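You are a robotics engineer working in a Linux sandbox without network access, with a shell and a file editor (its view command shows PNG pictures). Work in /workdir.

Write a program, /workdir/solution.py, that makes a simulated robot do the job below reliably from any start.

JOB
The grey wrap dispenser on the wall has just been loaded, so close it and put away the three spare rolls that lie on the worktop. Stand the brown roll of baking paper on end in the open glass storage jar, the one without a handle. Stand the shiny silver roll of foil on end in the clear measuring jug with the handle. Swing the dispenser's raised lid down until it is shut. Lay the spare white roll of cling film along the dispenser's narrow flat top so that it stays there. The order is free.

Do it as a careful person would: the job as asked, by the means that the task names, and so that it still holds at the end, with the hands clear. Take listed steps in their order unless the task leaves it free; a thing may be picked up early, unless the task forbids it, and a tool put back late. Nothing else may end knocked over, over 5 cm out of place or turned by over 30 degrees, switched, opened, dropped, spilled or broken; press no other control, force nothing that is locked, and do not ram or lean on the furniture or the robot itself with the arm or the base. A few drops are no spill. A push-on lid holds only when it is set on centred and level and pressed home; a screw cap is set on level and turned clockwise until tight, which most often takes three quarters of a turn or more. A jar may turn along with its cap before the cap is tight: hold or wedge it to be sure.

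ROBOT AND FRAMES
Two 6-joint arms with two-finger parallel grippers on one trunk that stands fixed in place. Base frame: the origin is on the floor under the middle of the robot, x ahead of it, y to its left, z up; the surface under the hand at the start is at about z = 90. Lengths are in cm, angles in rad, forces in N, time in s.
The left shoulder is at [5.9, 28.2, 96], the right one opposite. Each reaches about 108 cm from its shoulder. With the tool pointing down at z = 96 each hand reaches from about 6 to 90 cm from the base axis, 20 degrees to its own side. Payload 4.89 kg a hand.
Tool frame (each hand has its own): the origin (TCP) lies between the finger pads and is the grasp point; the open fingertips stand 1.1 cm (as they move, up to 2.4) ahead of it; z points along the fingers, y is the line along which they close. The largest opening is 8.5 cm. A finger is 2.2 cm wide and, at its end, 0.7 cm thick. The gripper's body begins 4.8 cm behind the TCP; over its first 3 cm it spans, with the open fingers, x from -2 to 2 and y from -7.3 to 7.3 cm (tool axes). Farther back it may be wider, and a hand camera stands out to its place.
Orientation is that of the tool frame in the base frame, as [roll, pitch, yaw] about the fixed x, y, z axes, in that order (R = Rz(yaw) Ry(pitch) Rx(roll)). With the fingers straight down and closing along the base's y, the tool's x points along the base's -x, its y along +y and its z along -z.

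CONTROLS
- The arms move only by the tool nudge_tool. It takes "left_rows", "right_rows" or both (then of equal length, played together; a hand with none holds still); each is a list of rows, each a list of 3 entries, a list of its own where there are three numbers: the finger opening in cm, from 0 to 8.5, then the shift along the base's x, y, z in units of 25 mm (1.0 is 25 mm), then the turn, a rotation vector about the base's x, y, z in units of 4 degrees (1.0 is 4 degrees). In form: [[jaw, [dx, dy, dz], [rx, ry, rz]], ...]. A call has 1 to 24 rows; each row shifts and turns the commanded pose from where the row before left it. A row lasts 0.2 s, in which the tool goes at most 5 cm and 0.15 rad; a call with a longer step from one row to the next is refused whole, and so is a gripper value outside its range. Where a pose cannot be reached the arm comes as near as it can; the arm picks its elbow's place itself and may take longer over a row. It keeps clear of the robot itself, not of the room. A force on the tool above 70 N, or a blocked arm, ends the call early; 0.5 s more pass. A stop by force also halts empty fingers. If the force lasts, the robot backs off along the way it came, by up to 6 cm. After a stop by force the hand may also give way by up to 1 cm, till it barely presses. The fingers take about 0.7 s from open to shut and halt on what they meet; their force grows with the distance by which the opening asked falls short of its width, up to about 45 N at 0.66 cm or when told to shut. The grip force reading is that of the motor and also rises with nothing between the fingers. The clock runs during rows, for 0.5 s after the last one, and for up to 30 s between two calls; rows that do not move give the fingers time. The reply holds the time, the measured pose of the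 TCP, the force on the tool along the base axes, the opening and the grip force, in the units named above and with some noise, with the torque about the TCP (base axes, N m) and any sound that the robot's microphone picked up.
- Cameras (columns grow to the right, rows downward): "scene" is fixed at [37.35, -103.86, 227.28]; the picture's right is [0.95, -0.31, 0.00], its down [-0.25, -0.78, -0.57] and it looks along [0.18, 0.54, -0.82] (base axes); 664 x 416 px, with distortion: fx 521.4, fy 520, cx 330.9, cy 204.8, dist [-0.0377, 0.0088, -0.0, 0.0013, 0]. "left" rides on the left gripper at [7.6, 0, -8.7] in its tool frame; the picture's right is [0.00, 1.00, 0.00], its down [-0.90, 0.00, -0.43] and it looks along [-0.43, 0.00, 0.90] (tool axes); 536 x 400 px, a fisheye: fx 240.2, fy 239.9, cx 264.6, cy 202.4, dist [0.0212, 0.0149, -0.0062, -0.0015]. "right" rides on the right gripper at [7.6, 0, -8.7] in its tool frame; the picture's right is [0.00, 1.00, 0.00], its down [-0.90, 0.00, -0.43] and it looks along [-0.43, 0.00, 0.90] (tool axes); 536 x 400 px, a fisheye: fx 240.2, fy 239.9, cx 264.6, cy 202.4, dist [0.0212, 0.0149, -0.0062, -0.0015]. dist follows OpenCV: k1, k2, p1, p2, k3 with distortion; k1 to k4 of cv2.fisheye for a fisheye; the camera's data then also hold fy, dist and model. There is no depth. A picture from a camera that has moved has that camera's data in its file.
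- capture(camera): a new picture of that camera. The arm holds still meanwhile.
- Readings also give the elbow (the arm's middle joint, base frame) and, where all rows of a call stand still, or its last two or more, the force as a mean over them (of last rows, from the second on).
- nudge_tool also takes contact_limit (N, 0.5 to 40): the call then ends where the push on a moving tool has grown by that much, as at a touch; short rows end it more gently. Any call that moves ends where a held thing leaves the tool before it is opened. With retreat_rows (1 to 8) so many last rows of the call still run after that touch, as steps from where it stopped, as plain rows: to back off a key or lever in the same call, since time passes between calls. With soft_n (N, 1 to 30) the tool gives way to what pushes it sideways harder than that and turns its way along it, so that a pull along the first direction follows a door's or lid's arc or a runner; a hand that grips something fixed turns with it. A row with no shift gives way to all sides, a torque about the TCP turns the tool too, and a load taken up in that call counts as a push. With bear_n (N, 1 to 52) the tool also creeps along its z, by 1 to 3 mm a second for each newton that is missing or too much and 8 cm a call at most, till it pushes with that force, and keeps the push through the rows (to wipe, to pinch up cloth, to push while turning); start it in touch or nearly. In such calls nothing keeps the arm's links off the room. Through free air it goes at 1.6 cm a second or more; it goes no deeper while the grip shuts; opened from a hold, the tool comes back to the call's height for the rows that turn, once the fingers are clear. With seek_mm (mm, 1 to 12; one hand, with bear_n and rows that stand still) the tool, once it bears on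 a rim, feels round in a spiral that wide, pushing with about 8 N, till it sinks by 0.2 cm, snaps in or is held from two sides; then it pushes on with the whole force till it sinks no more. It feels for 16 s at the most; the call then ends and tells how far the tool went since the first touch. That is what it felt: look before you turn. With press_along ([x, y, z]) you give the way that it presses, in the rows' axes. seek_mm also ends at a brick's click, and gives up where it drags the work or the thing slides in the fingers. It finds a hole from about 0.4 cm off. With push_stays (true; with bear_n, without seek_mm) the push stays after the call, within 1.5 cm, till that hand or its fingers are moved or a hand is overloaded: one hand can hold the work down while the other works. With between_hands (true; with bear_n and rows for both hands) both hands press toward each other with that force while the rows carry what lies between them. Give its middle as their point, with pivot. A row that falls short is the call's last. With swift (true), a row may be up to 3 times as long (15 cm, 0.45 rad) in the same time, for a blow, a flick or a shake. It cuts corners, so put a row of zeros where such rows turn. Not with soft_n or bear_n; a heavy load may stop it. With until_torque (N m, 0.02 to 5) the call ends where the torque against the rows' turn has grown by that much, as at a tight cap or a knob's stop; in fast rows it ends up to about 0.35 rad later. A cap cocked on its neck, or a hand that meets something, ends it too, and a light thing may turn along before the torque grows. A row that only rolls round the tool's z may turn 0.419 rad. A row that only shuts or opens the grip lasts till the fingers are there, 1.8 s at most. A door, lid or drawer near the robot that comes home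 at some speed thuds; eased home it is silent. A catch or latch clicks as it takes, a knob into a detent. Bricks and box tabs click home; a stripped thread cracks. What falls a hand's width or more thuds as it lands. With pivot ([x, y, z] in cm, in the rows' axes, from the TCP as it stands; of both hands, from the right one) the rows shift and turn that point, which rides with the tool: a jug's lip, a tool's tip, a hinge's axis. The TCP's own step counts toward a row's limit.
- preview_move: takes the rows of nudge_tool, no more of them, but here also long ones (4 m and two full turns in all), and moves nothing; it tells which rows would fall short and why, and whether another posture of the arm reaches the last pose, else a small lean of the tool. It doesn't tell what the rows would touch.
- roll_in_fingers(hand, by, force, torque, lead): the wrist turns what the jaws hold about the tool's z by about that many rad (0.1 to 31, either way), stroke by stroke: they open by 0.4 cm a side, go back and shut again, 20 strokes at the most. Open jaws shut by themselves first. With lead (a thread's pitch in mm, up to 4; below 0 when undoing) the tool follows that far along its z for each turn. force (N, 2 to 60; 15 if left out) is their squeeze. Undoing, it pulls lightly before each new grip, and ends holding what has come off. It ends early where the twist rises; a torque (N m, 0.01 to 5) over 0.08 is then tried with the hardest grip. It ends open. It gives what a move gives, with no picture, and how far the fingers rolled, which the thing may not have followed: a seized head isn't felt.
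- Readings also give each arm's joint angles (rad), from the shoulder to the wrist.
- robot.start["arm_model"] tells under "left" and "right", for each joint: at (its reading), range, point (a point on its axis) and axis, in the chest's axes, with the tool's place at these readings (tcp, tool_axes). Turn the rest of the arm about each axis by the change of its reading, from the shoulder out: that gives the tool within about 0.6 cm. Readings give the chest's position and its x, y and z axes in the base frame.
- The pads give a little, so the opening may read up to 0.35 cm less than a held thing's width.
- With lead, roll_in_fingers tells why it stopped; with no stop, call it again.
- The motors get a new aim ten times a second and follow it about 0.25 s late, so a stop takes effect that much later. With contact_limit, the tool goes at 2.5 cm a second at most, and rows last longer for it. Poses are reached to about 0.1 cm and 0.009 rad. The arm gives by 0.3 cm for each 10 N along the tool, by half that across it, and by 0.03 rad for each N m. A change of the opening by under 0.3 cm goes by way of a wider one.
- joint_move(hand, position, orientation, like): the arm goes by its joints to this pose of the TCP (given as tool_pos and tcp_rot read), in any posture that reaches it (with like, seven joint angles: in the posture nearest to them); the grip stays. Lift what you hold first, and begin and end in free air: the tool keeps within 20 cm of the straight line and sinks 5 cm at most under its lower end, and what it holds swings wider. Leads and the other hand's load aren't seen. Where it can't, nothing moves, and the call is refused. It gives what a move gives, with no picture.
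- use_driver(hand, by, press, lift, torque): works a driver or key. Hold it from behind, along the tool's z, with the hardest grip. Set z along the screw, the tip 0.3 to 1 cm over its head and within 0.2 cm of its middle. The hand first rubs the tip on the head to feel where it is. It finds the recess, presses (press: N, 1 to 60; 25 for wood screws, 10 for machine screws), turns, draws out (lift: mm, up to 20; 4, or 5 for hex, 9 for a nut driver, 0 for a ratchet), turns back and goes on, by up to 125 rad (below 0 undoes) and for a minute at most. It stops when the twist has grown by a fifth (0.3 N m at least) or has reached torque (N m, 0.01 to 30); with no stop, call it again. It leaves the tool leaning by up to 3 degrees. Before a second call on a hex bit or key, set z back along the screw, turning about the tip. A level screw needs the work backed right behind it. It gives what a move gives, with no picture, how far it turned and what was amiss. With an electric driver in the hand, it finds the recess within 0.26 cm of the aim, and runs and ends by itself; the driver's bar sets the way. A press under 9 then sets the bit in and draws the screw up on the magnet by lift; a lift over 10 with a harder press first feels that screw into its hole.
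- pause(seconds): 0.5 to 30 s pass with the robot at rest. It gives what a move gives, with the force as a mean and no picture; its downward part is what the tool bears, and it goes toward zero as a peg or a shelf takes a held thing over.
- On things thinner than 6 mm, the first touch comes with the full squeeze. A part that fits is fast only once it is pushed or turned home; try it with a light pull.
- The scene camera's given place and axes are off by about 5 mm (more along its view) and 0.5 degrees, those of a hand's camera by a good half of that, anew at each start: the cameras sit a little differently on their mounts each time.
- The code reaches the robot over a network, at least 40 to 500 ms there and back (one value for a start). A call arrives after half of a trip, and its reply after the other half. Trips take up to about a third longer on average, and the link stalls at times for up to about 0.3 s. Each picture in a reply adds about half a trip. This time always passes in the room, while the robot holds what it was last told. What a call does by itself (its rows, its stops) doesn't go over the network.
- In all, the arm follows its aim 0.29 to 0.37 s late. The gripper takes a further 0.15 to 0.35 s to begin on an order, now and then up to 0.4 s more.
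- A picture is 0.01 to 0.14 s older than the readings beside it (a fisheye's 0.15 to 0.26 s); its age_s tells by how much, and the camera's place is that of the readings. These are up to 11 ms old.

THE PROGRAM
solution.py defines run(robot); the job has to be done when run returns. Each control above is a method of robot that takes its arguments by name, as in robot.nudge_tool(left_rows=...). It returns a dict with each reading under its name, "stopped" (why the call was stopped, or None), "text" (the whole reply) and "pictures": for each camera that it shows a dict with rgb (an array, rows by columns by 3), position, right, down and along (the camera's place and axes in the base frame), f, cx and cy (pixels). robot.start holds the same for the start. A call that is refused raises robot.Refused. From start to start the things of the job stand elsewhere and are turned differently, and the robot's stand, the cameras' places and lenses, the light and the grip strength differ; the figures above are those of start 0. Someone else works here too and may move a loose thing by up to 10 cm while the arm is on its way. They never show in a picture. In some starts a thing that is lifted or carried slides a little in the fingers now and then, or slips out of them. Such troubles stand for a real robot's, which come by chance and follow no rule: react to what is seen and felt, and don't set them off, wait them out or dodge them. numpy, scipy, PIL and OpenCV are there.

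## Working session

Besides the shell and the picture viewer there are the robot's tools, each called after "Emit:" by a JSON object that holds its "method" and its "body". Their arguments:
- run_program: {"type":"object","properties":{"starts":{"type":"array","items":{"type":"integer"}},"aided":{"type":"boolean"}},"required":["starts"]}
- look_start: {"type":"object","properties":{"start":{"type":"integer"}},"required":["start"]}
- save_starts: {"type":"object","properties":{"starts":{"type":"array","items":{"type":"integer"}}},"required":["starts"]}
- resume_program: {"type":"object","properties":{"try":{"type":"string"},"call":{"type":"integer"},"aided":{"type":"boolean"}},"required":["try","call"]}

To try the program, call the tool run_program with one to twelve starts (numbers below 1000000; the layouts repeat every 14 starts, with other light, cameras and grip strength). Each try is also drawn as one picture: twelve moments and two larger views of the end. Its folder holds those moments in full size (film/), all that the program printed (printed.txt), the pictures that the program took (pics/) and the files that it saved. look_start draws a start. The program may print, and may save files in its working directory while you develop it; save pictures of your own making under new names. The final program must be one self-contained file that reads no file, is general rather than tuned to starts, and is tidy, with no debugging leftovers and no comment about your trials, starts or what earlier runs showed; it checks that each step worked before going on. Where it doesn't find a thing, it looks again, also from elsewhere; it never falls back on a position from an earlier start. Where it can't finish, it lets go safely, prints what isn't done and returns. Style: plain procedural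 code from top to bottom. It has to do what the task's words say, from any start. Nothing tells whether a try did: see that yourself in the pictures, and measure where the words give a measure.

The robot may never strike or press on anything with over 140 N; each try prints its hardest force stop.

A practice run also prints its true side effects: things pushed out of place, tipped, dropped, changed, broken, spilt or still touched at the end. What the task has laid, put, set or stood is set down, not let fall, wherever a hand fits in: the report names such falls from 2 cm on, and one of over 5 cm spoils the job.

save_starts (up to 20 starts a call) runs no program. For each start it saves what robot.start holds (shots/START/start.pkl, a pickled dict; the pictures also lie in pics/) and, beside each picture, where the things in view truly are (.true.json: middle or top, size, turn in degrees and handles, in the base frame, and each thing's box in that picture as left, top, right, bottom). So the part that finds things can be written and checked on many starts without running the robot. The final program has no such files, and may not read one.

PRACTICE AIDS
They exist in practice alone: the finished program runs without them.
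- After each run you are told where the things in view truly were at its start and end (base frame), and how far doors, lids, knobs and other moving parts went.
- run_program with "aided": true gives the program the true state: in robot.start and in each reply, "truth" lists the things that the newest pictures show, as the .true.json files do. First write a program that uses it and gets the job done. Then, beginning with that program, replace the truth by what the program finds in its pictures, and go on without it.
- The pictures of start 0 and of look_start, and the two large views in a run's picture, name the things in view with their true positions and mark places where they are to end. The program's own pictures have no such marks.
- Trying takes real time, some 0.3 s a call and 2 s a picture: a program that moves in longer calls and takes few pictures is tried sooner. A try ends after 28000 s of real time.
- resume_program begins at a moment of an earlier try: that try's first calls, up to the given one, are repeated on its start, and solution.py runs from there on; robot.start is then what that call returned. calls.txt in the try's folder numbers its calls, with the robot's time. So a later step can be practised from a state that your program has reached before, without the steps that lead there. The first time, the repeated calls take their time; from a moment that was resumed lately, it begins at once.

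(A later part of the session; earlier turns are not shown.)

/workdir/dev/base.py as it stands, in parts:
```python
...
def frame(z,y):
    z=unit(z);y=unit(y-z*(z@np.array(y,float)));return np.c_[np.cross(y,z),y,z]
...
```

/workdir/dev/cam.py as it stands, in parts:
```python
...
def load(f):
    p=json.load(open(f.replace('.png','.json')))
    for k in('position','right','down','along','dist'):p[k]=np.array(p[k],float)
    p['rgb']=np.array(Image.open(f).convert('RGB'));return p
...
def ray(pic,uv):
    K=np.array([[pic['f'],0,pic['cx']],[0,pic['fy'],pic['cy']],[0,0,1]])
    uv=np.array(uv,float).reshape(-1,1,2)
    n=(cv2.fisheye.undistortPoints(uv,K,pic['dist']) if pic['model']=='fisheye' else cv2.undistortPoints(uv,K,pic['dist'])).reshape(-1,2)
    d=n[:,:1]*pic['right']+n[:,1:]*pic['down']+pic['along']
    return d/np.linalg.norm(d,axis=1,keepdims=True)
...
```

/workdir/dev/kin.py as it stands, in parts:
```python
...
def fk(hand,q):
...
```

Emit:
{"method": "run_program", "body": {"starts": [0], "aided": true}}

```text
start 0: the program ran to its end; ended at 71 s after 32 calls; force stops 0; side effects: none; picture: runs/007_start0/film.png
truly, at the start (base frame, cm): new baking paper roll middle [41.0, -27.0, 91.7], turned -176.0 degrees; glass storage jar middle [34.4, -8.7, 98.2], turned -93.0 degrees; new kitchen foil roll middle [45.0, -48.0, 91.7], turned -178.0 degrees; measuring jug middle [38.4, -58.7, 97.2], turned 7.0 degrees; dispenser lid middle [83.2, -34.3, 130.3], turned to 101.7 degrees (shut 0.0, open 102.0); new cling film roll middle [61.0, -37.0, 91.7], turned 0.0 degrees; dispenser top top [91.9, -34.3, 132.0], turned -90.0 degrees; lid middle [59.0, 15.0, 95.9], turned -84.0 degrees; food box middle [59.0, 15.0, 93.0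], turned -84.0 degrees; sponge middle [62.0, 41.0, 91.6]; lunch box catch middle [70.3, 18.3, 94.4], turned to 0.0 degrees (shut 0.0, open 90.0); lunch box lid middle [77.7, 18.0, 96.7], turned to -0.0 degrees (shut 0.0, open 105.0); lunch box middle [78.0, 18.0, 92.1], turned -92.0 degrees; washing-up liquid middle [85.0, 43.0, 101.2], turned -85.0 degrees; bread roll middle [59.0, -3.0, 92.3]
truly, at the end (base frame, cm): new baking paper roll middle [41.0, -27.0, 91.7], turned -176.0 degrees; glass storage jar middle [34.4, -8.7, 98.2], turned -93.0 degrees; new kitchen foil roll middle [45.0, -48.0, 91.7], turned -178.0 degrees; measuring jug middle [38.4, -58.7, 97.2], turned 7.0 degrees; dispenser lid middle [89.1, -34.3, 122.2], turned to 0.0 degrees (shut 0.0, open 102.0); new cling film roll middle [92.8, -34.4, 133.7], turned 0.0 degrees; dispenser top top [91.9, -34.3, 132.0], turned -90.0 degrees; cling film sheet middle [91.0, -33.1, 124.0]; lid middle [59.0, 15.0, 95.9], turned -84.0 degrees; sponge middle [62.0, 41.0, 91.6]; lunch box catch middle [70.3, 18.3, 94.4], turned to 0.0 degrees (shut 0.0, open 90.0); lunch box lid middle [77.7, 18.0, 96.7], turned to -0.0 degrees (shut 0.0, open 105.0); lunch box middle [78.0, 18.0, 92.1], turned -92.0 degrees; washing-up liquid middle [85.0, 43.0, 101.2], turned -85.0 degrees; bread roll middle [59.0, -3.0, 92.3]
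truly, parts that move: dispenser lid turns from 0 (shut) to 102 (open) degrees: 101.7 at the start, 0 to 101.7 on the way, 0 at the end; lunch box catch turns from 0 (shut) to 90 (open) degrees: 0 at the start, 0 to 0 on the way, 0 at the end; lunch box lid turns from 0 (shut) to 105 (open) degrees: -0 at the start, -0 to -0 on the way, -0 at the end; foil flap turns from 0 (shut) to 60 (open) degrees: -0 at the start, -0 to -0 on the way, -0 at the end; film clip's sprung half turns from -6 (shut) to 28 (open) degrees: -2.4 at the start, -2.4 to -2.4 on the way, -2.4 at the end; film clip's sprung half turns from -6 (shut) to 28 (open) degrees: -2.4 at the start, -2.4 to -2.4 on the way, -2.4 at the end
empty 14.7 [ 60.96 -37.2  104.94] F [0.1, 0.6, 0.7] T [0.01, -0.01, 0.0] w 6.02 0.0  []
down 16.9 [ 60.97 -36.76  92.78] F [0.1, 0.5, 0.5] T [0.0, 0.02, 0.0] w 6.02 0.0  []
grip 19.3 [ 60.97 -36.78  92.78] F [0.7, 0.3, 0.4] T [-0.01, 0.0, 0.01] w 3.35 44.3  []
([61.0, -36.8, 91.7], -91.0, 90)
lift 25.5 [ 61.03 -37.13 125.05] F [-0.2, -0.2, -1.0] T [-0.03, 0.01, -0.01] w 3.35 44.2  []
([61.1, -37.1, 124.0], -94.0, 90)
turn 29.5 [ 70.01 -34.2  137.91] F [1.0, -0.1, -1.9] T [0.0, -0.02, 0.01] w 3.35 44.0  []
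([71.0, -34.2, 137.5], 0.0, 90)
near 33.0 [ 89.94 -34.4  137.28] F [-0.1, 0.2, -0.8] T [0.0, 0.05, 0.02] w 3.35 44.5  []
([90.9, -34.4, 136.9], 0.0, 90)
wall 36.3 [ 92.09 -34.38 136.97] F [-0.3, 1.1, -0.7] T [0.01, 0.01, -0.01] w 3.35 44.0 stopped in row 13 (r []
([93.1, -34.4, 136.6], 0.0, 90)
top 40.4 [ 91.8  -34.37 135.23] F [0.7, -0.3, -0.3] T [-0.03, -0.01, 0.0] w 3.35 43.9 stopped in row 12 (r []
([92.8, -34.4, 134.9], 0.0, 90)
open 44.1 [ 91.79 -34.36 135.63] F [-0.6, 1.2, -0.2] T [0.04, 0.03, -0.01] w 4.15 0.1  []
([93.2, -34.4, 134.8], 0.0, 90)
back 46.5 [ 91.39 -34.39 135.67] F [0.5, 1.2, -0.8] T [0.0, 0.01, 0.02] w 4.21 0.7  []
([93.2, -34.4, 134.6], 0.0, 90)
back 48.6 [ 90.89 -34.33 135.74] F [-0.7, -0.5, -0.9] T [0.0, 0.06, 0.0] w 4.21 0.4  []
([93.2, -34.4, 134.4], 1.0, 90)
back 50.6 [ 90.42 -34.4  135.74] F [0.4, 0.5, -0.3] T [0.01, -0.01, -0.01] w 4.19 0.1  []
([93.2, -34.4, 133.8], 0.0, 90)
back 52.7 [ 89.9  -34.36 135.72] F [0.3, -0.6, 0.1] T [0.01, -0.01, 0.02] w 4.19 0.1  []
([92.8, -34.4, 133.7], 0.0, 90)
back 54.7 [ 89.39 -34.33 135.73] F [0.7, 0.5, 0.9] T [0.01, -0.03, 0.02] w 4.19 0.0  []
([92.8, -34.4, 133.7], 0.0, 90)
back 56.8 [ 88.96 -34.39 135.76] F [0.1, -0.6, -1.3] T [-0.02, 0.02, -0.03] w 4.19 0.1  []
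([92.8, -34.4, 133.7], 0.0, 90)
back 60.2 [ 69.   -34.23 135.74] F [-0.9, 0.0, -0.1] T [-0.02, 0.01, -0.01] w 4.19 0.0  []
([92.8, -34.4, 133.7], 0.0, 90)
([92.8, -34.4, 133.7], 0.0, 90)
```

```bash
cd /workdir/dev; python3 - <<'E'
from cam import *
np.set_printoptions(precision=1,suppress=True)
def tri(obs):
    A=np.zeros((3,3));b=np.zeros(3)
    for s,uv,sh in obs:
        p=load(f'../shots/{s}/pics/000_scene.png');r=ray(p,uv)[0];M=np.eye(3)-np.outer(r,r);A+=M;b+=M@(p['position']-sh)
    return np.linalg.solve(A,b)
z=np.zeros(3)
print('head',tri([(2,(607,106),z),(3,(606,268),z),(10,(12,285),z),(11,(45,328),z)]))
print('mast foot',tri([(9,(570,385),z),(10,(133,402),z)]))
# shelf in layout-0 frame
print('shelf front corner',tri([(3,(334,22),np.array([5,85,0])),(2,(274,12),np.array([0,50,0])),(1,(436,176),np.array([5,5,0])),(9,(328,31),np.array([5,75,0]))]))
E
```

```text
head [ -4.3   0.8 154.2]
mast foot [-7.8 -0.8 81.2]
shelf front corner [ 81.9 -67.6 163.4]
```

```bash
cd /workdir/dev; cat > p0_head.py <<'E'
"""Shut the wrap dispenser and put the three spare rolls away.

Lengths are in cm, angles in rad unless a name says otherwise, all in the robot's base frame.
The dict `job` carries the robot, its last readings and what is known about the room.
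"""
import itertools

import cv2
import numpy as np
from scipy.spatial.transform import Rotation

UP = np.array([0.0, 0.0, 1.0])
HANDS = ("left", "right")
WORKTOP = 90.0

# The robot: left arm (the right one is its mirror image), gripper and mast.
ARM_BASE = np.array([6.0, 42.0, 96.0])
UPPER_ARM, FOREARM, WRIST_SIDE, WRIST_STEP, HAND_LENGTH = 42.5, 39.2, 13.4, 10.0, 24.2
JOINT_RANGE = np.array([[-1.9, 1.9], [-1.5, 1.8], [0.17, 2.78], [-1.05, 4.6], [0.3, 2.84], [-2.98, 2.98]])
PARKED = np.array([-0.75, -0.35, 1.15, 0.8, 1.57, 0.0])
FINGERTIP = 2.3
HAND_BALLS = np.array([  # x, y, z in the tool frame, radius; the first two are the fingertips
    [0, 3.0, 0.5, 1.2], [0, -3.0, 0.5, 1.2], [0, 4.0, -3.0, 1.8], [0, -4.0, -3.0, 1.8],
    [0, 5.1, -6.8, 2.1], [0, -5.1, -6.8, 2.1], [0, 0, -7.5, 2.8], [0, 0, -12.5, 4.2], [0, 0, -18, 4.2],
    [0, 0, -24, 4.6], [0, 0, -27, 4.2], [7.9, 0, -9.5, 2.3], [-4.4, 0, -10, 2.3]])
MAST_BALLS = np.array([[-7, 0, z, 6] for z in range(85, 150, 10)] + [[-4, 0, 155, 14]], float)

# The things of the job.
ROLL_RADIUS, ROLL_LENGTH = 1.72, 29.6
VESSELS = {"jar": {"foot": 5.0, "rim": 5.0, "height": 16.4, "floor": 0.8},
           "jug": {"foot": 4.6, "rim": 6.0, "height": 14.5, "floor": 0.7}}
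BOX_HALF_WIDTH, BOX_DEPTH, BOX_HEIGHT = 19.3, 6.1, 17.0
HINGE_OUT, HINGE_DOWN, LID_LENGTH, LID_RAISED = 5.6, 3.3, 13.4, np.radians(102)
CLUTTER_HEIGHT = 10.0


class Trouble(Exception):
    """A step could not be done or did not work."""


def unit(v):
    v = np.asarray(v, float)
    return v / (np.linalg.norm(v, axis=-1, keepdims=True) + 1e-12)


def heading(yaw):
    return np.stack([np.cos(yaw), np.sin(yaw), np.zeros_like(yaw)], -1)


def turn(rotation_vector):
    return Rotation.from_rotvec(rotation_vector).as_matrix()


def tool_axes(along, closing):
    """The orientation whose fingers point along `along` and close along `closing`."""
    z = unit(along)
    y = unit(closing - z * (z @ closing))
    return np.stack([np.cross(y, z), y, z], -1)

E
cat > p1_motion.py <<'E'

# ---------------------------------------------------------------- kinematics and clearance

def mirror(hand):
    return np.array([1.0, 1.0 if hand == "left" else -1.0, 1.0])


def forward(hand, joints):
    """Tool places, tool axes and balls around the arm's links for rows of six joint angles."""
    q = np.atleast_2d(joints).T[:, :, None]
    out, side = heading(-q[0, :, 0]), heading(np.pi / 2 - q[0, :, 0])
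    elbow = ARM_BASE + UPPER_ARM * (np.sin(q[1]) * out + np.cos(q[1]) * UP)
    wrist = elbow + FOREARM * (np.sin(q[1] + q[2]) * out + np.cos(q[1] + q[2]) * UP)
    tilt = q[1] + q[2] - q[3]
    step = np.cos(tilt) * out - np.sin(tilt) * UP
    z = -np.cos(q[4]) * side - np.sin(q[4]) * np.cross(step, side)
    x = -np.cos(q[5]) * step + np.sin(q[5]) * np.cross(z, step)
    inner = wrist - WRIST_SIDE * side
    place = inner + WRIST_STEP * step + HAND_LENGTH * z
    centres = [ARM_BASE + 0 * out]
    centres += [ARM_BASE + t * (elbow - ARM_BASE) - 13.8 * side for t in np.linspace(0, 1, 6)]
    centres += [elbow + t * (wrist - elbow) for t in np.linspace(0, 1, 7)]
    centres += [wrist - 6.5 * side, inner - 2 * step, inner + 4 * step]
    radii = np.array([7.5] + [6.5] * 6 + [6.5, 5, 4.8, 4.8, 4.8, 4.8, 5] + [4.5] * 3)
    flip = mirror(hand)
    x, z = x * flip, z * flip
    return place * flip, np.stack([x, np.cross(z, x), z], -1), np.stack(centres, 1) * flip, radii


def inverse(hand, places, axes):
    """Joint angles (elbow up, wrist not flipped) for tool poses; NaN where out of reach."""
    flip = mirror(hand)
    axes = np.reshape(axes, (-1, 3, 3))
    x, z = axes[:, :, 0] * flip, axes[:, :, 2] * flip
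    w = np.reshape(places, (-1, 3)) * flip - HAND_LENGTH * z - ARM_BASE
    radius = np.hypot(w[:, 0], w[:, 1])
    q0 = np.arctan2(-w[:, 1], w[:, 0]) - np.arcsin(WRIST_SIDE / np.maximum(radius, WRIST_SIDE))
    out, side = heading(-q0), heading(np.pi / 2 - q0)
    step = unit(np.cross(side, z)) * -1
    q4 = np.arccos(np.clip(-(z * side).sum(1), -1, 1))
    q5 = np.arctan2((x * np.cross(z, step)).sum(1), -(x * step).sum(1))
    w = w - WRIST_STEP * step
    ahead, high = (w * out).sum(1), w[:, 2]
    bend = (ahead ** 2 + high ** 2 - UPPER_ARM ** 2 - FOREARM ** 2) / (2 * UPPER_ARM * FOREARM)
    q2 = np.arccos(np.clip(bend, -1, 1))
    q1 = np.arctan2(ahead, high) - np.arctan2(FOREARM * np.sin(q2), UPPER_ARM + FOREARM * np.cos(q2))
    q3 = (q1 + q2 - np.arctan2(-step[:, 2], (step * out).sum(1)) + 1.3) % (2 * np.pi) - 1.3
    q = np.stack([q0, q1, q2, q3, q4, q5], -1)
    q[(radius < WRIST_SIDE + 2.5) | ((q < JOINT_RANGE[:, 0]) | (q > JOINT_RANGE[:, 1])).any(1)] = np.nan
    return q


def joints_of(job, hand):
    return np.delete(job["now"][hand + "_joint angles"], 2)


def pose_of(job, hand):
    now = job["now"]
    return np.array(now[hand + "_tool_pos"]), Rotation.from_euler("xyz", now[hand + "_tcp_rot"]).as_matrix()


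def roll_balls(roll):
    along = np.linspace(-1, 1, 11) * (ROLL_LENGTH / 2 - 1)
    return np.c_[roll["centre"] + along[:, None] * roll["axis"], np.full(11, ROLL_RADIUS + 0.2)]


def arm_balls(hand, joints, load=None):
    """Centres and radii of balls around the links, the hand and its load, and the part of each."""
    place, axes, links, radii = forward(hand, joints)
    local = HAND_BALLS if load is None else np.vstack([HAND_BALLS, load])
    centres = np.concatenate([links, place[:, None] + np.einsum("nij,bj->nbi", axes, local[:, :3])], 1)
    parts = ["arm"] * 14 + ["wrist"] * 3 + ["tip"] * 2 + ["hand"] * (len(HAND_BALLS) - 2)
    return centres, np.r_[radii, local[:, 3]], np.array(parts + ["load"] * (len(local) - len(HAND_BALLS)))


def box_distance(points, low, high):
    gap = np.maximum(np.array(low) - points, points - np.array(high))
    return np.linalg.norm(np.maximum(gap, 0), axis=-1) + np.minimum(gap.max(-1), 0)


def post_distance(points, foot, radius, height):
    aside = np.linalg.norm(points[..., :2] - foot[:2], axis=-1) - radius
    above = points[..., 2] - WORKTOP - height
    return np.hypot(np.maximum(aside, 0), np.maximum(above, 0)) + np.minimum(np.maximum(aside, above), 0)


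def clearance(job, hand, joints, load=None, working_at=()):
    """The least gap between the arm with its load and the room, for each row of joint angles.

    `working_at` names what the fingers and the load may come close to."""
    joints = np.atleast_2d(joints)
    lost = np.isnan(joints).any(1)
    centres, radii, parts = arm_balls(hand, np.where(lost[:, None], PARKED, joints), load)
    working = np.isin(parts, ("tip", "load"))
    outer = working | (parts == "hand")
    moving = np.arange(len(parts)) > 2
    gaps = []

    def keep_off(distance, which):
        gaps.append((distance - radii)[:, which].min(1))

    height = centres[..., 2] - WORKTOP
    keep_off(height - CLUTTER_HEIGHT, moving & ~outer if "worktop" in working_at else moving)
    keep_off(height + 1.5, moving & ~working)
    box = job.get("dispenser")
    if box:
        local = (centres - box["origin"]) @ box["axes"]
        spared = working | (parts == "hand") if "dispenser" in working_at else np.zeros_like(working)
        depth = BOX_DEPTH + (LID_LENGTH if box["lid"] else 0)
        keep_off(-local[..., 0], ~(working & spared))
        keep_off(box_distance(local, [-depth, -BOX_HALF_WIDTH, -BOX_HEIGHT], [9, BOX_HALF_WIDTH, 0]), ~spared)
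        local[..., 1] = np.abs(local[..., 1])
        keep_off(box_distance(local, [-20, BOX_HALF_WIDTH + 13, -99], [9, 999, 99]), moving)
    for name, vessel in job["vessels"].items():
        which = moving & (parts != "load") if name in working_at else moving
        keep_off(post_distance(centres, vessel["foot"], VESSELS[name]["rim"], VESSELS[name]["height"]), which)
        if "handle" in vessel:
            keep_off(post_distance(centres, vessel["foot"] + 7.5 * vessel["handle"], 3, 13.5), which)
        if vessel.get("filled") and name not in working_at:
            keep_off(post_distance(centres, vessel["foot"], vessel["filled"], ROLL_LENGTH + 1), moving)
    other = HANDS[1 - HANDS.index(hand)]
    other_centres, other_radii, _ = arm_balls(other, joints_of(job, other))
    fixed = np.vstack([MAST_BALLS, np.c_[other_centres[0], other_radii + 1]])
    keep_off((np.linalg.norm(centres[:, :, None] - fixed[:, :3], axis=-1) - fixed[:, 3]).min(-1), moving)
    own = np.linalg.norm(centres[:, :, None] - centres[:, None, :11], axis=-1) - radii[:11]
    keep_off(own.min(-1), outer)
    wrist = centres[:, 16] - ARM_BASE * mirror(hand)
    ahead = (wrist * heading(-joints[:, 0]) * mirror(hand)).sum(1)
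    tilt = joints[:, 1] + joints[:, 2] - joints[:, 3]
    gaps.append(ahead + (WRIST_STEP - 4) * np.cos(tilt) - 5)
    return np.where(lost, -99.0, np.min(gaps, 0))


# ---------------------------------------------------------------- moving

def take_reply(job, reply):
    job["now"] = reply
    if reply["stopped"]:
        job["aim"] = {hand: pose_of(job, hand) for hand in HANDS}
    return reply["stopped"]


def follow(job, hand, poses, jaw=None, **options):
    """Lead the tool through the poses, one a row. Returns why it was stopped, or None."""
    if jaw is not None:
        job["jaw"][hand] = float(jaw)
    for first in range(0, len(poses), 24):
        rows = []
        place, axes = job["aim"][hand]
        for next_place, next_axes in poses[first:first + 24]:
            spin = Rotation.from_matrix(next_axes @ axes.T).as_rotvec()
            rows.append([job["jaw"][hand], ((next_place - place) / 2.5).tolist(), (spin / np.radians(4)).tolist()])
            place, axes = next_place, next_axes
        try:
            reply = job["robot"].nudge_tool(**{hand + "_rows": rows}, **options)
        except job["robot"].Refused as refusal:
            raise Trouble(f"a move was refused: {refusal}")
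        job["aim"][hand] = (place, axes)
        if take_reply(job, reply):
            return reply["stopped"]
        if np.linalg.norm(pose_of(job, hand)[0] - place) > 1.5:
            job["aim"][hand] = pose_of(job, hand)
            return "the arm fell short"
    return None


def straight_poses(start, goal, step):
    spin = Rotation.from_matrix(goal[1] @ start[1].T).as_rotvec()
    count = int(max(np.linalg.norm(goal[0] - start[0]) / step, np.linalg.norm(spin) / 0.1)) + 1
    return [(start[0] + (goal[0] - start[0]) * i / count, turn(spin * i / count) @ start[1])
            for i in range(1, count + 1)]


def move_straight(job, hand, goal, step=3.0, **options):
    return follow(job, hand, straight_poses(job["aim"][hand], goal, step), **options)


def shift(job, hand, by, step=3.0, **options):
    place, axes = job["aim"][hand]
    return move_straight(job, hand, (place + by, axes), step, **options)


def set_jaw(job, hand, jaw):
    follow(job, hand, [job["aim"][hand]] * 3, jaw=jaw)


def load_of(job, hand):
    return roll_balls(job["held"][hand]) if hand in job["held"] else None


def find_route(job, hand, start, goal, load):
    """Corners of a way through joint space that keeps clear of the room, or None."""
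    ends = np.array([start, goal])
    at_ends = clearance(job, hand, ends, load)

    def free(a, b):
        way = np.linspace(a, b, int(np.abs(b - a).max() / 0.05) + 2)
        from_ends = np.abs(way[:, None] - ends).max(-1)
        wanted = np.minimum(3.0, (at_ends - 0.3 + 8 * from_ends).min(1))
        return (clearance(job, hand, way, load) >= wanted).all()

    def length(*corners):
        return np.linalg.norm(np.diff(corners, axis=0) * [1.5, 1.5, 1.2, 0.8, 0.7, 0.5], axis=1).sum()

    if free(start, goal):
        return [start, goal]
    random = np.random.default_rng(0)
    vias = start + random.uniform(0, 1, (400, 6)) * (goal - start)
    vias += random.normal(size=(400, 6)) * random.uniform(0.1, 0.7, (400, 1))
    vias = np.clip(vias, *JOINT_RANGE.T)
    vias = sorted(vias[clearance(job, hand, vias, load) > 3.5], key=lambda via: length(start, via, goal))
    from_start, to_goal = [], []
    for via in vias[:80]:
        first, last = free(start, via), free(via, goal)
        if first and last:
            return [start, via, goal]
        from_start += [via] * int(first)
        to_goal += [via] * int(last)
    pairs = sorted(itertools.product(from_start, to_goal), key=lambda pair: length(start, *pair, goal))
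    return next(([start, a, b, goal] for a, b in pairs[:120] if free(a, b)), None)


def travel(job, hand, goal_joints, jaw=None):
    """Go through free air to these joint angles; raises Trouble if the arm does not get there."""
    start = inverse(hand, *job["aim"][hand])[0]
    start = joints_of(job, hand) if np.isnan(start).any() else start
    corners = find_route(job, hand, start, goal_joints, load_of(job, hand))
    if corners is None:
        raise Trouble(f"no free way for the {hand} arm")
    way = np.vstack([np.linspace(a, b, 200) for a, b in zip(corners, corners[1:])])
    places, axes = forward(hand, way)[:2]
    spins = Rotation.from_matrix(axes[1:] @ axes[:-1].transpose(0, 2, 1)).magnitude()
    effort = np.max([np.linalg.norm(np.diff(places, axis=0), axis=1) / 4.0, spins / 0.125,
                     np.abs(np.diff(way, axis=0)).max(1) / 0.16], 0)
    rows = np.r_[0, np.cumsum(effort)]
    picks = np.searchsorted(rows, np.linspace(0, rows[-1], int(rows[-1]) + 2)[1:] - 1e-9)
    stopped = follow(job, hand, [(places[i], axes[i]) for i in picks], jaw=jaw)
    if stopped:
        raise Trouble(f"the {hand} arm was stopped on its way: {stopped}")


def park(job, hand):
    if np.abs(joints_of(job, hand) - PARKED).max() > 0.1:
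        travel(job, hand, PARKED)


def rise(job, hand, height):
    """Lift the tool straight up to this height, slowly at first."""
    missing = height - job["aim"][hand][0][2]
    if missing > 0.5:
        place, axes = job["aim"][hand]
        heights = [h for h in (0.3, 0.7, 1.3, 2.2, 3.5, *np.arange(5.5, 60, 2.5)) if h < missing] + [missing]
        return follow(job, hand, [(place + h * UP, axes) for h in heights])
    return None

E
python3 - <<'E'
exec(open('/workdir/dev/p0_head.py').read()+open('/workdir/dev/p1_motion.py').read())
import kin,time
rng=np.random.default_rng(0)
for h in HANDS:
    Q=rng.uniform(JOINT_RANGE[:,0],JOINT_RANGE[:,1],(500,6))
    p,R,_,_=forward(h,Q)
    print(max(np.abs(kin.fk(h,q)[0]-a).max()+np.abs(kin.fk(h,q)[1]-b).max() for q,a,b in zip(Q,p,R)))
    Q2=inverse(h,p,R);ok=~np.isnan(Q2).any(1)
    print(ok.mean(),np.mean(np.abs(Q2-Q)[ok].max(1)<1e-6),np.abs(forward(h,Q2[ok])[0]-p[ok]).max(),np.abs(forward(h,Q2[ok])[1]-R[ok]).max())
    print(forward(h,PARKED)[:2])
E
```

```text
2.858824288409778e-14
0.754 0.9257294429708223 3.133493464702042e-11 7.771561172376096e-16
(array([[ 32.37632087,  48.23195424, 139.03425098]]), array([[[-7.31688869e-01, -6.81638544e-01,  5.42807152e-04],
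        [-6.81638760e-01,  7.31688637e-01, -5.82663390e-04],
        [-1.11022302e-16, -7.96326711e-04, -9.99999683e-01]]]))
4.2743586448068527e-14
0.692 0.9421965317919075 3.1946001399774104e-11 8.881784197001252e-16
(array([[ 32.37632087, -48.23195424, 139.03425098]]), array([[[-7.31688869e-01,  6.81638544e-01,  5.42807152e-04],
        [ 6.81638760e-01,  7.31688637e-01,  5.82663390e-04],
        [-1.11022302e-16,  7.96326711e-04, -9.99999683e-01]]]))
```

```bash
cd /workdir/dev; df -h /workdir | tail -1; sed -i 's/^PARKED = .*/PARKED = np.array([-1.2, -0.1, 1.0, 0.9, 1.57, 0.0])/' p0_head.py
cat > p3_look.py <<'E'

# ---------------------------------------------------------------- looking

def look_at(job, target, eye, hands=HANDS):
    """Bring a free hand to a place near `eye`, point it at the target and take a picture."""
    random = np.random.default_rng(1)
    eyes = eye + np.r_[np.zeros((1, 3)), random.normal(size=(150, 3)) * np.linspace(2, 22, 150)[:, None] * [1, 1, 0.5]]
    options = []
    for hand in hands:
        sideways = job["dispenser"]["axes"][:, 1] if job.get("dispenser") else np.array([0.0, 1.0, 0.0])
        axes = np.array([tool_axes(target - place, sideways) for place in eyes])
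        joints = inverse(hand, eyes, axes)
        gaps = clearance(job, hand, joints)
        costs = np.linalg.norm(eyes - eye, axis=1) + 0.25 * np.linalg.norm(eye - ARM_BASE * mirror(hand))
        options += [(costs[i], hand, joints[i]) for i in np.flatnonzero(gaps > 4)]
    if not options:
        raise Trouble("no place to look from")
    _, hand, joints = min(options, key=lambda option: option[0])
    travel(job, hand, joints, jaw=8.5)
    return photograph(job, hand)


def in_front(job, out, along, height):
    """The point so far out from the wall, along it from the dispenser's middle and over the worktop."""
    box = job["dispenser"]
    point = box["origin"] + box["axes"] @ [-out, along, 0]
    return np.array([point[0], point[1], WORKTOP + height])


def look_round(job):
    """Raise both hands and find the dispenser, the rolls and the two vessels."""
    for hand in HANDS:
        rise(job, hand, WORKTOP + 32)
    pictures = []
    for hand in HANDS:
        eye = np.array([44.0, 30.0, 140.0]) * mirror(hand)
        pictures.append(look_at(job, eye + [45, 0, -40], eye, [hand]))
    pictures.append(photograph(job, "scene"))
    find_dispenser(job, pictures)
    pictures = []
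    for along in (45, -45, 15, -15):
        eye = in_front(job, 50, along, 42)
        hand = HANDS[int(eye[1] < 0)]
        park(job, HANDS[1 - HANDS.index(hand)]) if abs(eye[1]) < 15 else None
        pictures.append(look_at(job, in_front(job, 48, along, 0), eye))
    pictures.append(photograph(job, "scene"))
    find_things(job, pictures)

E
cat > p4_skills.py <<'E'

# ---------------------------------------------------------------- the lid

def lid_poses(job, along, angles, pitches, gap):
    """Tool poses whose shut fingertips stand `gap` off the lid's face while it is open by these angles."""
    box = job["dispenser"]
    poses = []
    for angle, pitch in np.broadcast(angles, pitches):
        arm = np.array([-np.sin(angle), 0, -np.cos(angle)])
        face = np.array([-np.cos(angle), 0, np.sin(angle)])
        pointing = np.array([np.cos(pitch), 0, -np.sin(pitch)])
        tip = np.array([-HINGE_OUT, along, -HINGE_DOWN]) + 10.0 * arm + (gap + 0.5 + 1.1 * abs(pointing @ arm)) * face
        poses.append((box["origin"] + box["axes"] @ (tip - FINGERTIP * pointing),
                      tool_axes(box["axes"] @ pointing, box["axes"][:, 1])))
    return poses


def joints_along(hand, poses):
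    joints = inverse(hand, np.array([pose[0] for pose in poses]), np.array([pose[1] for pose in poses]))
    if np.abs(np.diff(joints[:, 5])).max(initial=0) > 1.5:
        joints[:] = np.nan
    return joints


def shut_lid(job):
    """Lead the lid down along its arc with shut fingers and press it home."""
    box = job["dispenser"]
    angles = np.linspace(LID_RAISED, np.radians(8), 24)
    options = []
    for hand, along, lean in itertools.product(HANDS, (0, -6, 6, -12, 12), (0, 8, 16)):
        pitches = np.radians(np.linspace(48, 22, 24) - lean)
        over = lid_poses(job, along, angles[0], pitches[0], 4.0)
        arc = lid_poses(job, along, angles, pitches, 0.0)
        home = lid_poses(job, along, 0.0, pitches[-1], -1.5)
        joints = joints_along(hand, over + arc + home)
        gap = clearance(job, hand, joints, working_at=["dispenser"]).min()
        if gap > 0.5:
            options.append((abs(along) + lean - 10 * joints[:, 2].min() - min(gap, 4), hand, over + arc + home, joints))
    if not options:
        raise Trouble("the lid is out of reach")
    _, hand, poses, joints = min(options, key=lambda option: option[0])
    park(job, HANDS[1 - HANDS.index(hand)])
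    inward = box["axes"][:, 0]
    look_at(job, box["origin"] - 8 * UP, box["origin"] - 38 * inward + 10 * UP - 12 * box["axes"][:, 1], [hand])
    look_at(job, box["origin"] - 8 * UP, box["origin"] - 38 * inward + 10 * UP + 12 * box["axes"][:, 1], [hand])
    travel(job, hand, joints[0], jaw=0)
    move_straight(job, hand, poses[1], step=0.4, contact_limit=10)
    if follow(job, hand, poses[2:-1], contact_limit=15):
        raise Trouble("the lid resists on its way down")
    box["lid"] = 0.0
    touched = move_straight(job, hand, poses[-1], step=0.15, contact_limit=6)
    place, axes = pose_of(job, hand)
    front = max((place + FINGERTIP * axes[:, 2] + side * axes[:, 0] - box["origin"]) @ inward for side in (-1.1, 1.1))
    note("lid", touched, front)
    shift(job, hand, -12 * inward)
    look_at(job, box["origin"] - 8 * UP, box["origin"] - 38 * inward + 10 * UP, [hand])


# ---------------------------------------------------------------- taking a roll

def grip_on_roll(slant, offset):
    """The roll in the tool frame when the fingers stand at `slant` to it, `offset` from its middle."""
    axis = np.array([np.sin(slant), 0, np.cos(slant)])
    depth = FINGERTIP * np.sin(slant) + 1.1 * abs(np.cos(slant)) + 0.4 - ROLL_RADIUS
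    return {"axis": axis, "centre": offset * axis + depth * np.array([-axis[2], 0, axis[0]])}


def holding_pose(grip, centre, axis, toward):
    """The tool pose that puts the gripped roll there, with the fingers leaning `toward` a side of it."""
    def frame(a, b):
        b = unit(b - a * (a @ b))
        return np.stack([a, b, np.cross(a, b)], -1)
    axes = frame(axis, toward) @ frame(grip["axis"], UP).T
    return centre - axes @ grip["centre"], axes


def raised(pose, height):
    return pose[0] + height * UP, pose[1]


def plan_pick(job, roll, grips, plan_placing):
    """The cheapest hand and grip with which the roll can be both taken and put in its place."""
    options = []
    for hand, (grip, penalty) in itertools.product(HANDS, grips):
        placings = None
        for axis in (roll["axis"], -roll["axis"]):
            pose = holding_pose(grip, roll["centre"], axis, -UP)
            joints = joints_along(hand, [raised(pose, height) for height in (0, 3, 6, 10, 15, 21)])
            gap = clearance(job, hand, joints, working_at=["worktop"])
            if np.isnan(joints).any() or gap[2:].min() < 0.5:
                continue
            gap = clearance({**job, "floor": -5}, hand, joints, working_at=["worktop"]).min()
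            if gap < 0.5:
                continue
            placings = plan_placing(job, hand, grip) if placings is None else placings
            for cost, first_joints, _ in placings:
                cost += penalty + 1.5 * np.abs(first_joints - joints[-1]).sum() + 3 * max(0, 4 - gap)
                options.append((cost, hand, grip, axis))
    if not options:
        raise Trouble(f"no way to take the {roll['name']} roll and bring it to its place")
    return min(options, key=lambda option: option[0])[1:]


def pick_roll(job, name, grips, plan_placing):
    """Go over the roll, look again, grip it and lift it. Returns the hand."""
    for _ in range(4):
        roll = job["rolls"][name]
        hand, grip, axis = plan_pick({**job, "now": both_parked(job)}, roll, grips, plan_placing)
        park(job, HANDS[1 - HANDS.index(hand)])
        travel(job, hand, inverse(hand, *raised(holding_pose(grip, roll["centre"], axis, -UP), 12))[0], jaw=8.5)
        seen = find_roll_again(job, name, [photograph(job, hand)])
        if np.linalg.norm(seen["centre"] - roll["centre"]) < 2 and abs(seen["axis"] @ axis) > 0.99:
            break
    else:
        raise Trouble(f"the {name} roll does not stay where it was seen")
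    pose = holding_pose(grip, seen["centre"], seen["axis"] * np.sign(seen["axis"] @ axis), -UP)
    move_straight(job, hand, raised(pose, 4.5), jaw=6.5)
    if move_straight(job, hand, pose, step=0.5, contact_limit=5):
        raise Trouble(f"the fingers met something on the way to the {name} roll")
    set_jaw(job, hand, 0)
    if not holds_roll(job, hand):
        raise Trouble(f"the fingers did not close on the {name} roll")
    job["held"][hand] = dict(grip, name=name)
    note("gripped", job, hand)
    if rise(job, hand, pose[0][2] + 21) or not holds_roll(job, hand):
        raise Trouble(f"the {name} roll slipped out of the fingers")
    note("lifted", job, hand)
    photograph(job, hand)
    return hand


def both_parked(job):
    return {hand + "_joint angles": np.insert(PARKED, 2, 0) for hand in HANDS}


def holds_roll(job, hand):
    return abs(job["now"][hand + "_grip_width"] - 2 * ROLL_RADIUS) < 0.6


# ---------------------------------------------------------------- standing a roll in a vessel

def standing_poses(job, name, grip, yaw):
    """The poses over the vessel, on its floor and drawn back from the standing roll."""
    centre = job["vessels"][name]["foot"] + (VESSELS[name]["floor"] + ROLL_LENGTH / 2) * UP
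    down = holding_pose(grip, centre, -UP, heading(yaw))
    return raised(down, VESSELS[name]["height"] + 3), down, (down[0] - 11 * down[1][:, 2], down[1])


def plan_standing(job, hand, grip, name):
    options = []
    for yaw in np.radians(np.arange(0, 360, 15)):
        over, down, back = standing_poses(job, name, grip, yaw)
        joints = joints_along(hand, [over, raised(down, 12), raised(down, 6), down, back, raised(back, 6)])
        if np.isnan(joints).any():
            continue
        gap = min(clearance(job, hand, joints[:1], roll_balls(grip))[0] + 1,
                  clearance(job, hand, joints, working_at=[name]).min())
        margin = np.minimum(joints - JOINT_RANGE[:, 0], JOINT_RANGE[:, 1] - joints).min()
        if gap > 1.5:
            options.append((3 * max(0, 4 - gap) + 10 * max(0, 0.3 - margin), joints[0], yaw))
    return options


def stand_roll(job, roll_name, name):
    grips = [(grip_on_roll(np.radians(slant), 7.0), abs(slant - 42) / 4) for slant in (42, 52, 64, 78)]
    hand = pick_roll(job, roll_name, grips, lambda *choice: plan_standing(*choice, name))
    grip = job["held"][hand]
    options = plan_standing(job, hand, grip, name)
    _, joints, yaw = min(options, key=lambda o: o[0] + 1.5 * np.abs(o[1] - joints_of(job, hand)).sum())
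    over, down, back = standing_poses(job, name, grip, yaw)
    for side in (1, -1):
        aside = inverse(hand, over[0] - 12 * heading(yaw) + side * 13 * over[1][:, 1], over[1])
        if clearance(job, hand, aside, roll_balls(grip))[0] > 1:
            travel(job, hand, aside[0])
            photograph(job, hand)
            break
    find_vessel_again(job, name, [])
    over, down, back = standing_poses(job, name, grip, yaw)
    travel(job, hand, inverse(hand, *over)[0])
    note("over", job, hand)
    photograph(job, hand)
    photograph(job, "scene")
    if move_straight(job, hand, raised(down, 8), step=0.5, contact_limit=3):
        raise Trouble("the roll met something on its way into the " + name)
    photograph(job, hand)
    if move_straight(job, hand, raised(down, 2), step=0.5, contact_limit=3):
        raise Trouble("the roll met something on its way into the " + name)
    touched = move_straight(job, hand, raised(down, -3), step=0.15, contact_limit=3)
    note("floor", job, hand, touched, pose_of(job, hand)[0] - down[0])
    photograph(job, hand)
    for jaw in (3.9, 4.6, 7.0):
        set_jaw(job, hand, jaw)
    del job["held"][hand]
    job["vessels"][name]["filled"] = 4.0
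    shift(job, hand, -11 * down[1][:, 2], step=1.5, jaw=8.5)
    photograph(job, hand)
    shift(job, hand, 6 * UP)
    note("stood", job, hand)


# ---------------------------------------------------------------- laying the film roll on the dispenser

def laying_pose(job, grip, way, pitch, along):
    """The pose with the gripped roll against the wall, a little over the dispenser's top."""
    box = job["dispenser"]
    centre = box["origin"] + box["axes"] @ [-ROLL_RADIUS, along, ROLL_RADIUS + 2.5]
    return holding_pose(grip, centre, way * box["axes"][:, 1], box["axes"] @ [np.cos(pitch), 0, -np.sin(pitch)])


def plan_laying(job, hand, grip):
    inward = job["dispenser"]["axes"][:, 0]
    options = []
    for way, pitch, along in itertools.product((1, -1), (20, 14, 8), (0, -3, 3)):
        place, axes = laying_pose(job, grip, way, np.radians(pitch), along)
        joints = joints_along(hand, [(place - 12 * inward + UP, axes), (place + 0.6 * inward, axes), (place - 3 * UP, axes)])
        if not np.isnan(joints).any() and clearance(job, hand, joints[::2], working_at=["dispenser"]).min() > 0.3:
            cost = (20 - pitch) / 2 + abs(along) + 30 * max(0, 0.45 - joints[:, 2].min())
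            options.append((cost, joints[0], (way, np.radians(pitch), along)))
    return options


def lay_film(job):
    grips = [(grip_on_roll(np.pi / 2, offset), abs(offset)) for offset in (0, -4, 4, -8, 8, -11, 11)]
    hand = pick_roll(job, "film", grips, plan_laying)
    grip = job["held"][hand]
    inward = job["dispenser"]["axes"][:, 0]
    options = plan_laying(job, hand, grip)
    _, joints, choice = min(options, key=lambda o: o[0] + 1.5 * np.abs(o[1] - joints_of(job, hand)).sum())
    note("laying", choice, grip)
    travel(job, hand, joints)
    note("before", job, hand)
    photograph(job, hand)
    photograph(job, "scene")
    place, axes = laying_pose(job, grip, *choice)
    move_straight(job, hand, (place - 3 * inward, axes), step=1.5)
    touched = move_straight(job, hand, (place + 1.2 * inward, axes), step=0.15, contact_limit=5)
    note("wall", job, hand, touched, pose_of(job, hand)[0] - place)
    shift(job, hand, -0.25 * inward)
    touched = shift(job, hand, -3.5 * UP, step=0.15, contact_limit=3)
    note("top", job, hand, touched, pose_of(job, hand)[0] - place)
    shift(job, hand, 0.35 * UP)
    set_jaw(job, hand, 4.2)
    del job["held"][hand]
    note("open", job, hand)
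    shift(job, hand, -3.5 * inward, step=0.08)
    note("drawn", job, hand)
    shift(job, hand, -12 * inward, step=2)
    box = job["dispenser"]
    look_at(job, box["origin"], box["origin"] - 35 * inward + 14 * UP, [hand])
    note("laid", job, hand)


# ---------------------------------------------------------------- the job

def run(robot):
    job = {"robot": robot, "now": robot.start, "vessels": {}, "rolls": {}, "held": {}}
    job["aim"] = {hand: pose_of(job, hand) for hand in HANDS}
    job["jaw"] = {hand: min(8.5, robot.start[hand + "_grip_width"]) for hand in HANDS}
    try:
        look_round(job)
        for step in (shut_lid, lay_film, lambda j: stand_roll(j, "foil", "jug"), lambda j: stand_roll(j, "paper", "jar")):
            try:
                step(job)
            except Trouble as trouble:
                note("TROUBLE", trouble)
                for hand in HANDS:
                    note("state", job, hand)
                    photograph(job, hand)
                    job["held"].pop(hand, None)
                    rise(job, hand, 130)
        for hand in HANDS:
            park(job, hand)
        photograph(job, "scene")
    finally:
        dump()
E
cat > dbg.py <<'E'

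import pickle, sys, time
RECORDS = []
TRUTH = {}
NAMES = {"paper": "new baking paper roll", "foil": "new kitchen foil roll", "film": "new cling film roll",
         "jar": "glass storage jar", "jug": "measuring jug"}


def absorb(reply):
    for thing in reply.get("truth", []):
        TRUTH[thing["name"]] = thing


def note(*what):
    out = []
    what = list(what)
    while what:
        w = what.pop(0)
        if isinstance(w, dict) and "robot" in w:
            hand = what.pop(0)
            absorb(w["now"])
            p, R = pose_of(w, hand)
            out.append(f"t={w['now']['t']} {hand} {np.round(p, 1)} w={w['now'][hand + '_grip_width']}")
            if hand in w["held"]:
                g = w["held"][hand]
                t = next((t for t in w["now"].get("truth", []) if t["name"] == NAMES[g["name"]]), None)
                if t:
                    out.append(f"inhand err {np.round(R.T @ (np.array(t['centre']) - p) - g['centre'], 1)} tilt {t['tilt']}")
        elif isinstance(w, str):
            out.append(w[:60] if w.startswith("stopped") else w)
        else:
            out.append(str(np.round(w, 2)) if isinstance(w, (np.ndarray, float)) else str(w))
    print(*out)


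def record(job, camera, reply):
    absorb(reply)
    RECORDS.append({"camera": camera, "by": sys._getframe(2).f_code.co_name + "/" + sys._getframe(3).f_code.co_name, "truth": dict(TRUTH), "seen": reply.get("truth"),
                    "now": {k: v for k, v in job["now"].items() if k not in ("pictures", "text", "arm_model")}, "held": dict(job["held"]),
                    "pic": {k: v for k, v in reply["pictures"][camera].items()}})


def dump():
    pickle.dump(RECORDS, open("records.pkl", "wb"))

E
cat > p2_truth.py <<'E'

def photograph(job, camera):
    reply = job["robot"].capture(camera=camera)
    record(job, camera, reply)
    return reply["pictures"][camera]


def find_dispenser(job, pictures):
    absorb(job["robot"].start)
    t = TRUTH["dispenser top"]
    n = heading(np.radians(t["yaw"] + 90.0))
    job["dispenser"] = {"origin": np.array(t["top"]) + 3.1 * n, "axes": np.stack([n, np.cross(UP, n), UP], -1), "lid": LID_RAISED}


def find_roll_again(job, name, pictures):
    t = TRUTH[NAMES[name]]
    job["rolls"][name] = {"name": name, "centre": np.array(t["centre"]), "axis": heading(np.radians(t["yaw"] * 1.0))}
    return job["rolls"][name]


def find_vessel_again(job, name, pictures):
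    t = TRUTH[NAMES[name]]
    v = {"foot": np.array(t["centre"][:2] + [WORKTOP])}
    if name == "jug":
        v["handle"] = heading(np.radians(t["yaw"] * 1.0))
        v["foot"] -= 1.42 * v["handle"]
    job["vessels"][name] = v


def find_things(job, pictures):
    for n in ("paper", "foil", "film"):
        find_roll_again(job, n, pictures)
    for n in VESSELS:
        find_vessel_again(job, n, pictures)

E
python3 - <<'E'
s=open('/workdir/dev/p4_skills.py').read()
s=s.replace('''            gap = clearance(job, hand, joints, working_at=["worktop"])
            if np.isnan(joints).any() or gap[2:].min() < 0.5:
                continue
            gap = clearance({**job, "floor": -5}, hand, joints, working_at=["worktop"]).min()
''','''            gap = clearance(job, hand, joints, working_at=["worktop"]).min()
''')
open('/workdir/dev/p4_skills.py','w').write(s)
E
cat > fake.py <<'E'
"""Kinematic stand-in for the robot, for checking plans offline with truth."""
import pickle,sys,json,glob,time
src=''.join(open('/workdir/dev/'+f).read() for f in ['p0_head.py','dbg.py','p1_motion.py','p2_truth.py','p3_look.py','p4_skills.py'])
exec(src)
class Fake:
    class Refused(Exception):pass
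    def __init__(s,n):
        s.start=pickle.load(open(f'/workdir/shots/{n}/start.pkl','rb'));T={}
        for f in glob.glob(f'/workdir/shots/{n}/pics/*.true.json'):
            for t in json.load(open(f))['things']:T[t['name']]=t
        s.start['truth']=list(T.values());s.r=dict(s.start);s.r.pop('truth')
    def nudge_tool(s,**k):
        r=dict(s.r)
        for h in HANDS:
            if h+'_rows' not in k:continue
            p,R=pose_of({'now':r},h)
            for j,d,w in k[h+'_rows']:
                assert np.linalg.norm(d)*2.5<=5 and np.linalg.norm(w)*np.radians(4)<=0.15,(d,w)
                p=p+np.array(d)*2.5;R=turn(np.array(w)*np.radians(4))@R;r['t']+=0.2
                q=inverse(h,p,R)[0]
                if not np.isnan(q).any(): r[h+'_joint angles']=list(np.insert(q,2,0))
                else: print('   (edge of reach)',h,p.round(1))
            r[h+'_tool_pos']=list(p);r[h+'_tcp_rot']=list(Rotation.from_matrix(R).as_euler('xyz'));r[h+'_grip_width']=max(j,3.35)
        r['t']=round(r['t']+0.5,1);s.r=r;return r
    def capture(s,camera):return {'pictures':{camera:{}}}
dump=lambda:None
import warnings;warnings.filterwarnings('ignore')
for n in sys.argv[1:]:
    print('=========',n);TRUTH.clear();t=time.time();run(Fake(int(n)));print('cpu',round(time.time()-t,1))
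E
python3 fake.py 0 7
```

```text
/dev/vda        252G  1.5G   80G   2% /
========= 0
lid None -4.6
gripped t=51.2 right [ 61.  -37.   92.7] w=3.35
lifted t=54.3 right [ 61.  -37.  113.7] w=3.35
laying (-1, np.float64(0.3490658503988659), 0) {'axis': array([1.000000e+00, 0.000000e+00, 6.123234e-17]), 'centre': array([-6.00076932e-17,  0.00000000e+00,  9.80000000e-01]), 'name': 'film'}
before t=58.0 right [ 80.4 -34.3 137.6] w=3.35
wall t=66.7 right [ 93.6 -34.3 136.6] w=3.35 None [1.2 0.  0. ]
top t=72.7 right [ 93.3 -34.3 133.1] w=3.35 None [ 0.95  0.   -3.5 ]
open t=74.5 right [ 93.3 -34.3 133.4] w=4.2
drawn t=84.3 right [ 89.8 -34.3 133.4] w=4.2
laid t=89.3 right [ 60.  -34.3 146. ] w=8.5
gripped t=97.9 right [ 52.  -47.8  92.7] w=3.35
lifted t=101.0 right [ 52.  -47.8 113.7] w=3.35
over t=107.6 right [ 37.9 -58.4 130. ] w=3.35
floor t=122.8 right [ 37.9 -58.4 109.5] w=3.35 None [ 0.  0. -3.]
stood t=129.3 right [ 44.3 -54.7 123.7] w=8.5
gripped t=139.1 right [ 48.  -26.5  92.7] w=3.35
lifted t=142.2 right [ 48.  -26.5 113.7] w=3.35
over t=148.6 right [ 35.1  -9.4 132. ] w=3.35
floor t=164.6 right [ 35.1  -9.4 109.6] w=3.35 None [ 0.  0. -3.]
stood t=171.1 right [ 40.3 -14.6 123.8] w=8.5
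cpu 3.7
========= 7
lid None -4.6
TROUBLE no way to take the film roll and bring it to its place
state t=43.6 left [ 31.7  71.1 138.5] w=8.5
state t=43.6 right [ 67.   -4.3 142. ] w=8.5
gripped t=54.5 right [ 48.  -18.2  92.9] w=3.35
lifted t=57.6 right [ 48.  -18.2 113.9] w=3.35
over t=64.0 right [ 46.3 -40.8 130. ] w=3.35
floor t=79.2 right [ 46.3 -40.8 109.5] w=3.35 None [ 0.  0. -3.]
stood t=85.7 right [ 41.4 -49.3 120.3] w=8.5
gripped t=100.2 left [58.   3.5 92.9] w=3.35
lifted t=103.3 left [ 58.    3.5 113.9] w=3.35
over t=107.2 left [ 37.1  13.6 132. ] w=3.35
floor t=123.2 left [ 37.1  13.6 109.6] w=3.35 None [ 0.  0. -3.]
stood t=129.7 left [ 34.5   4.1 120.4] w=8.5
cpu 3.8
```

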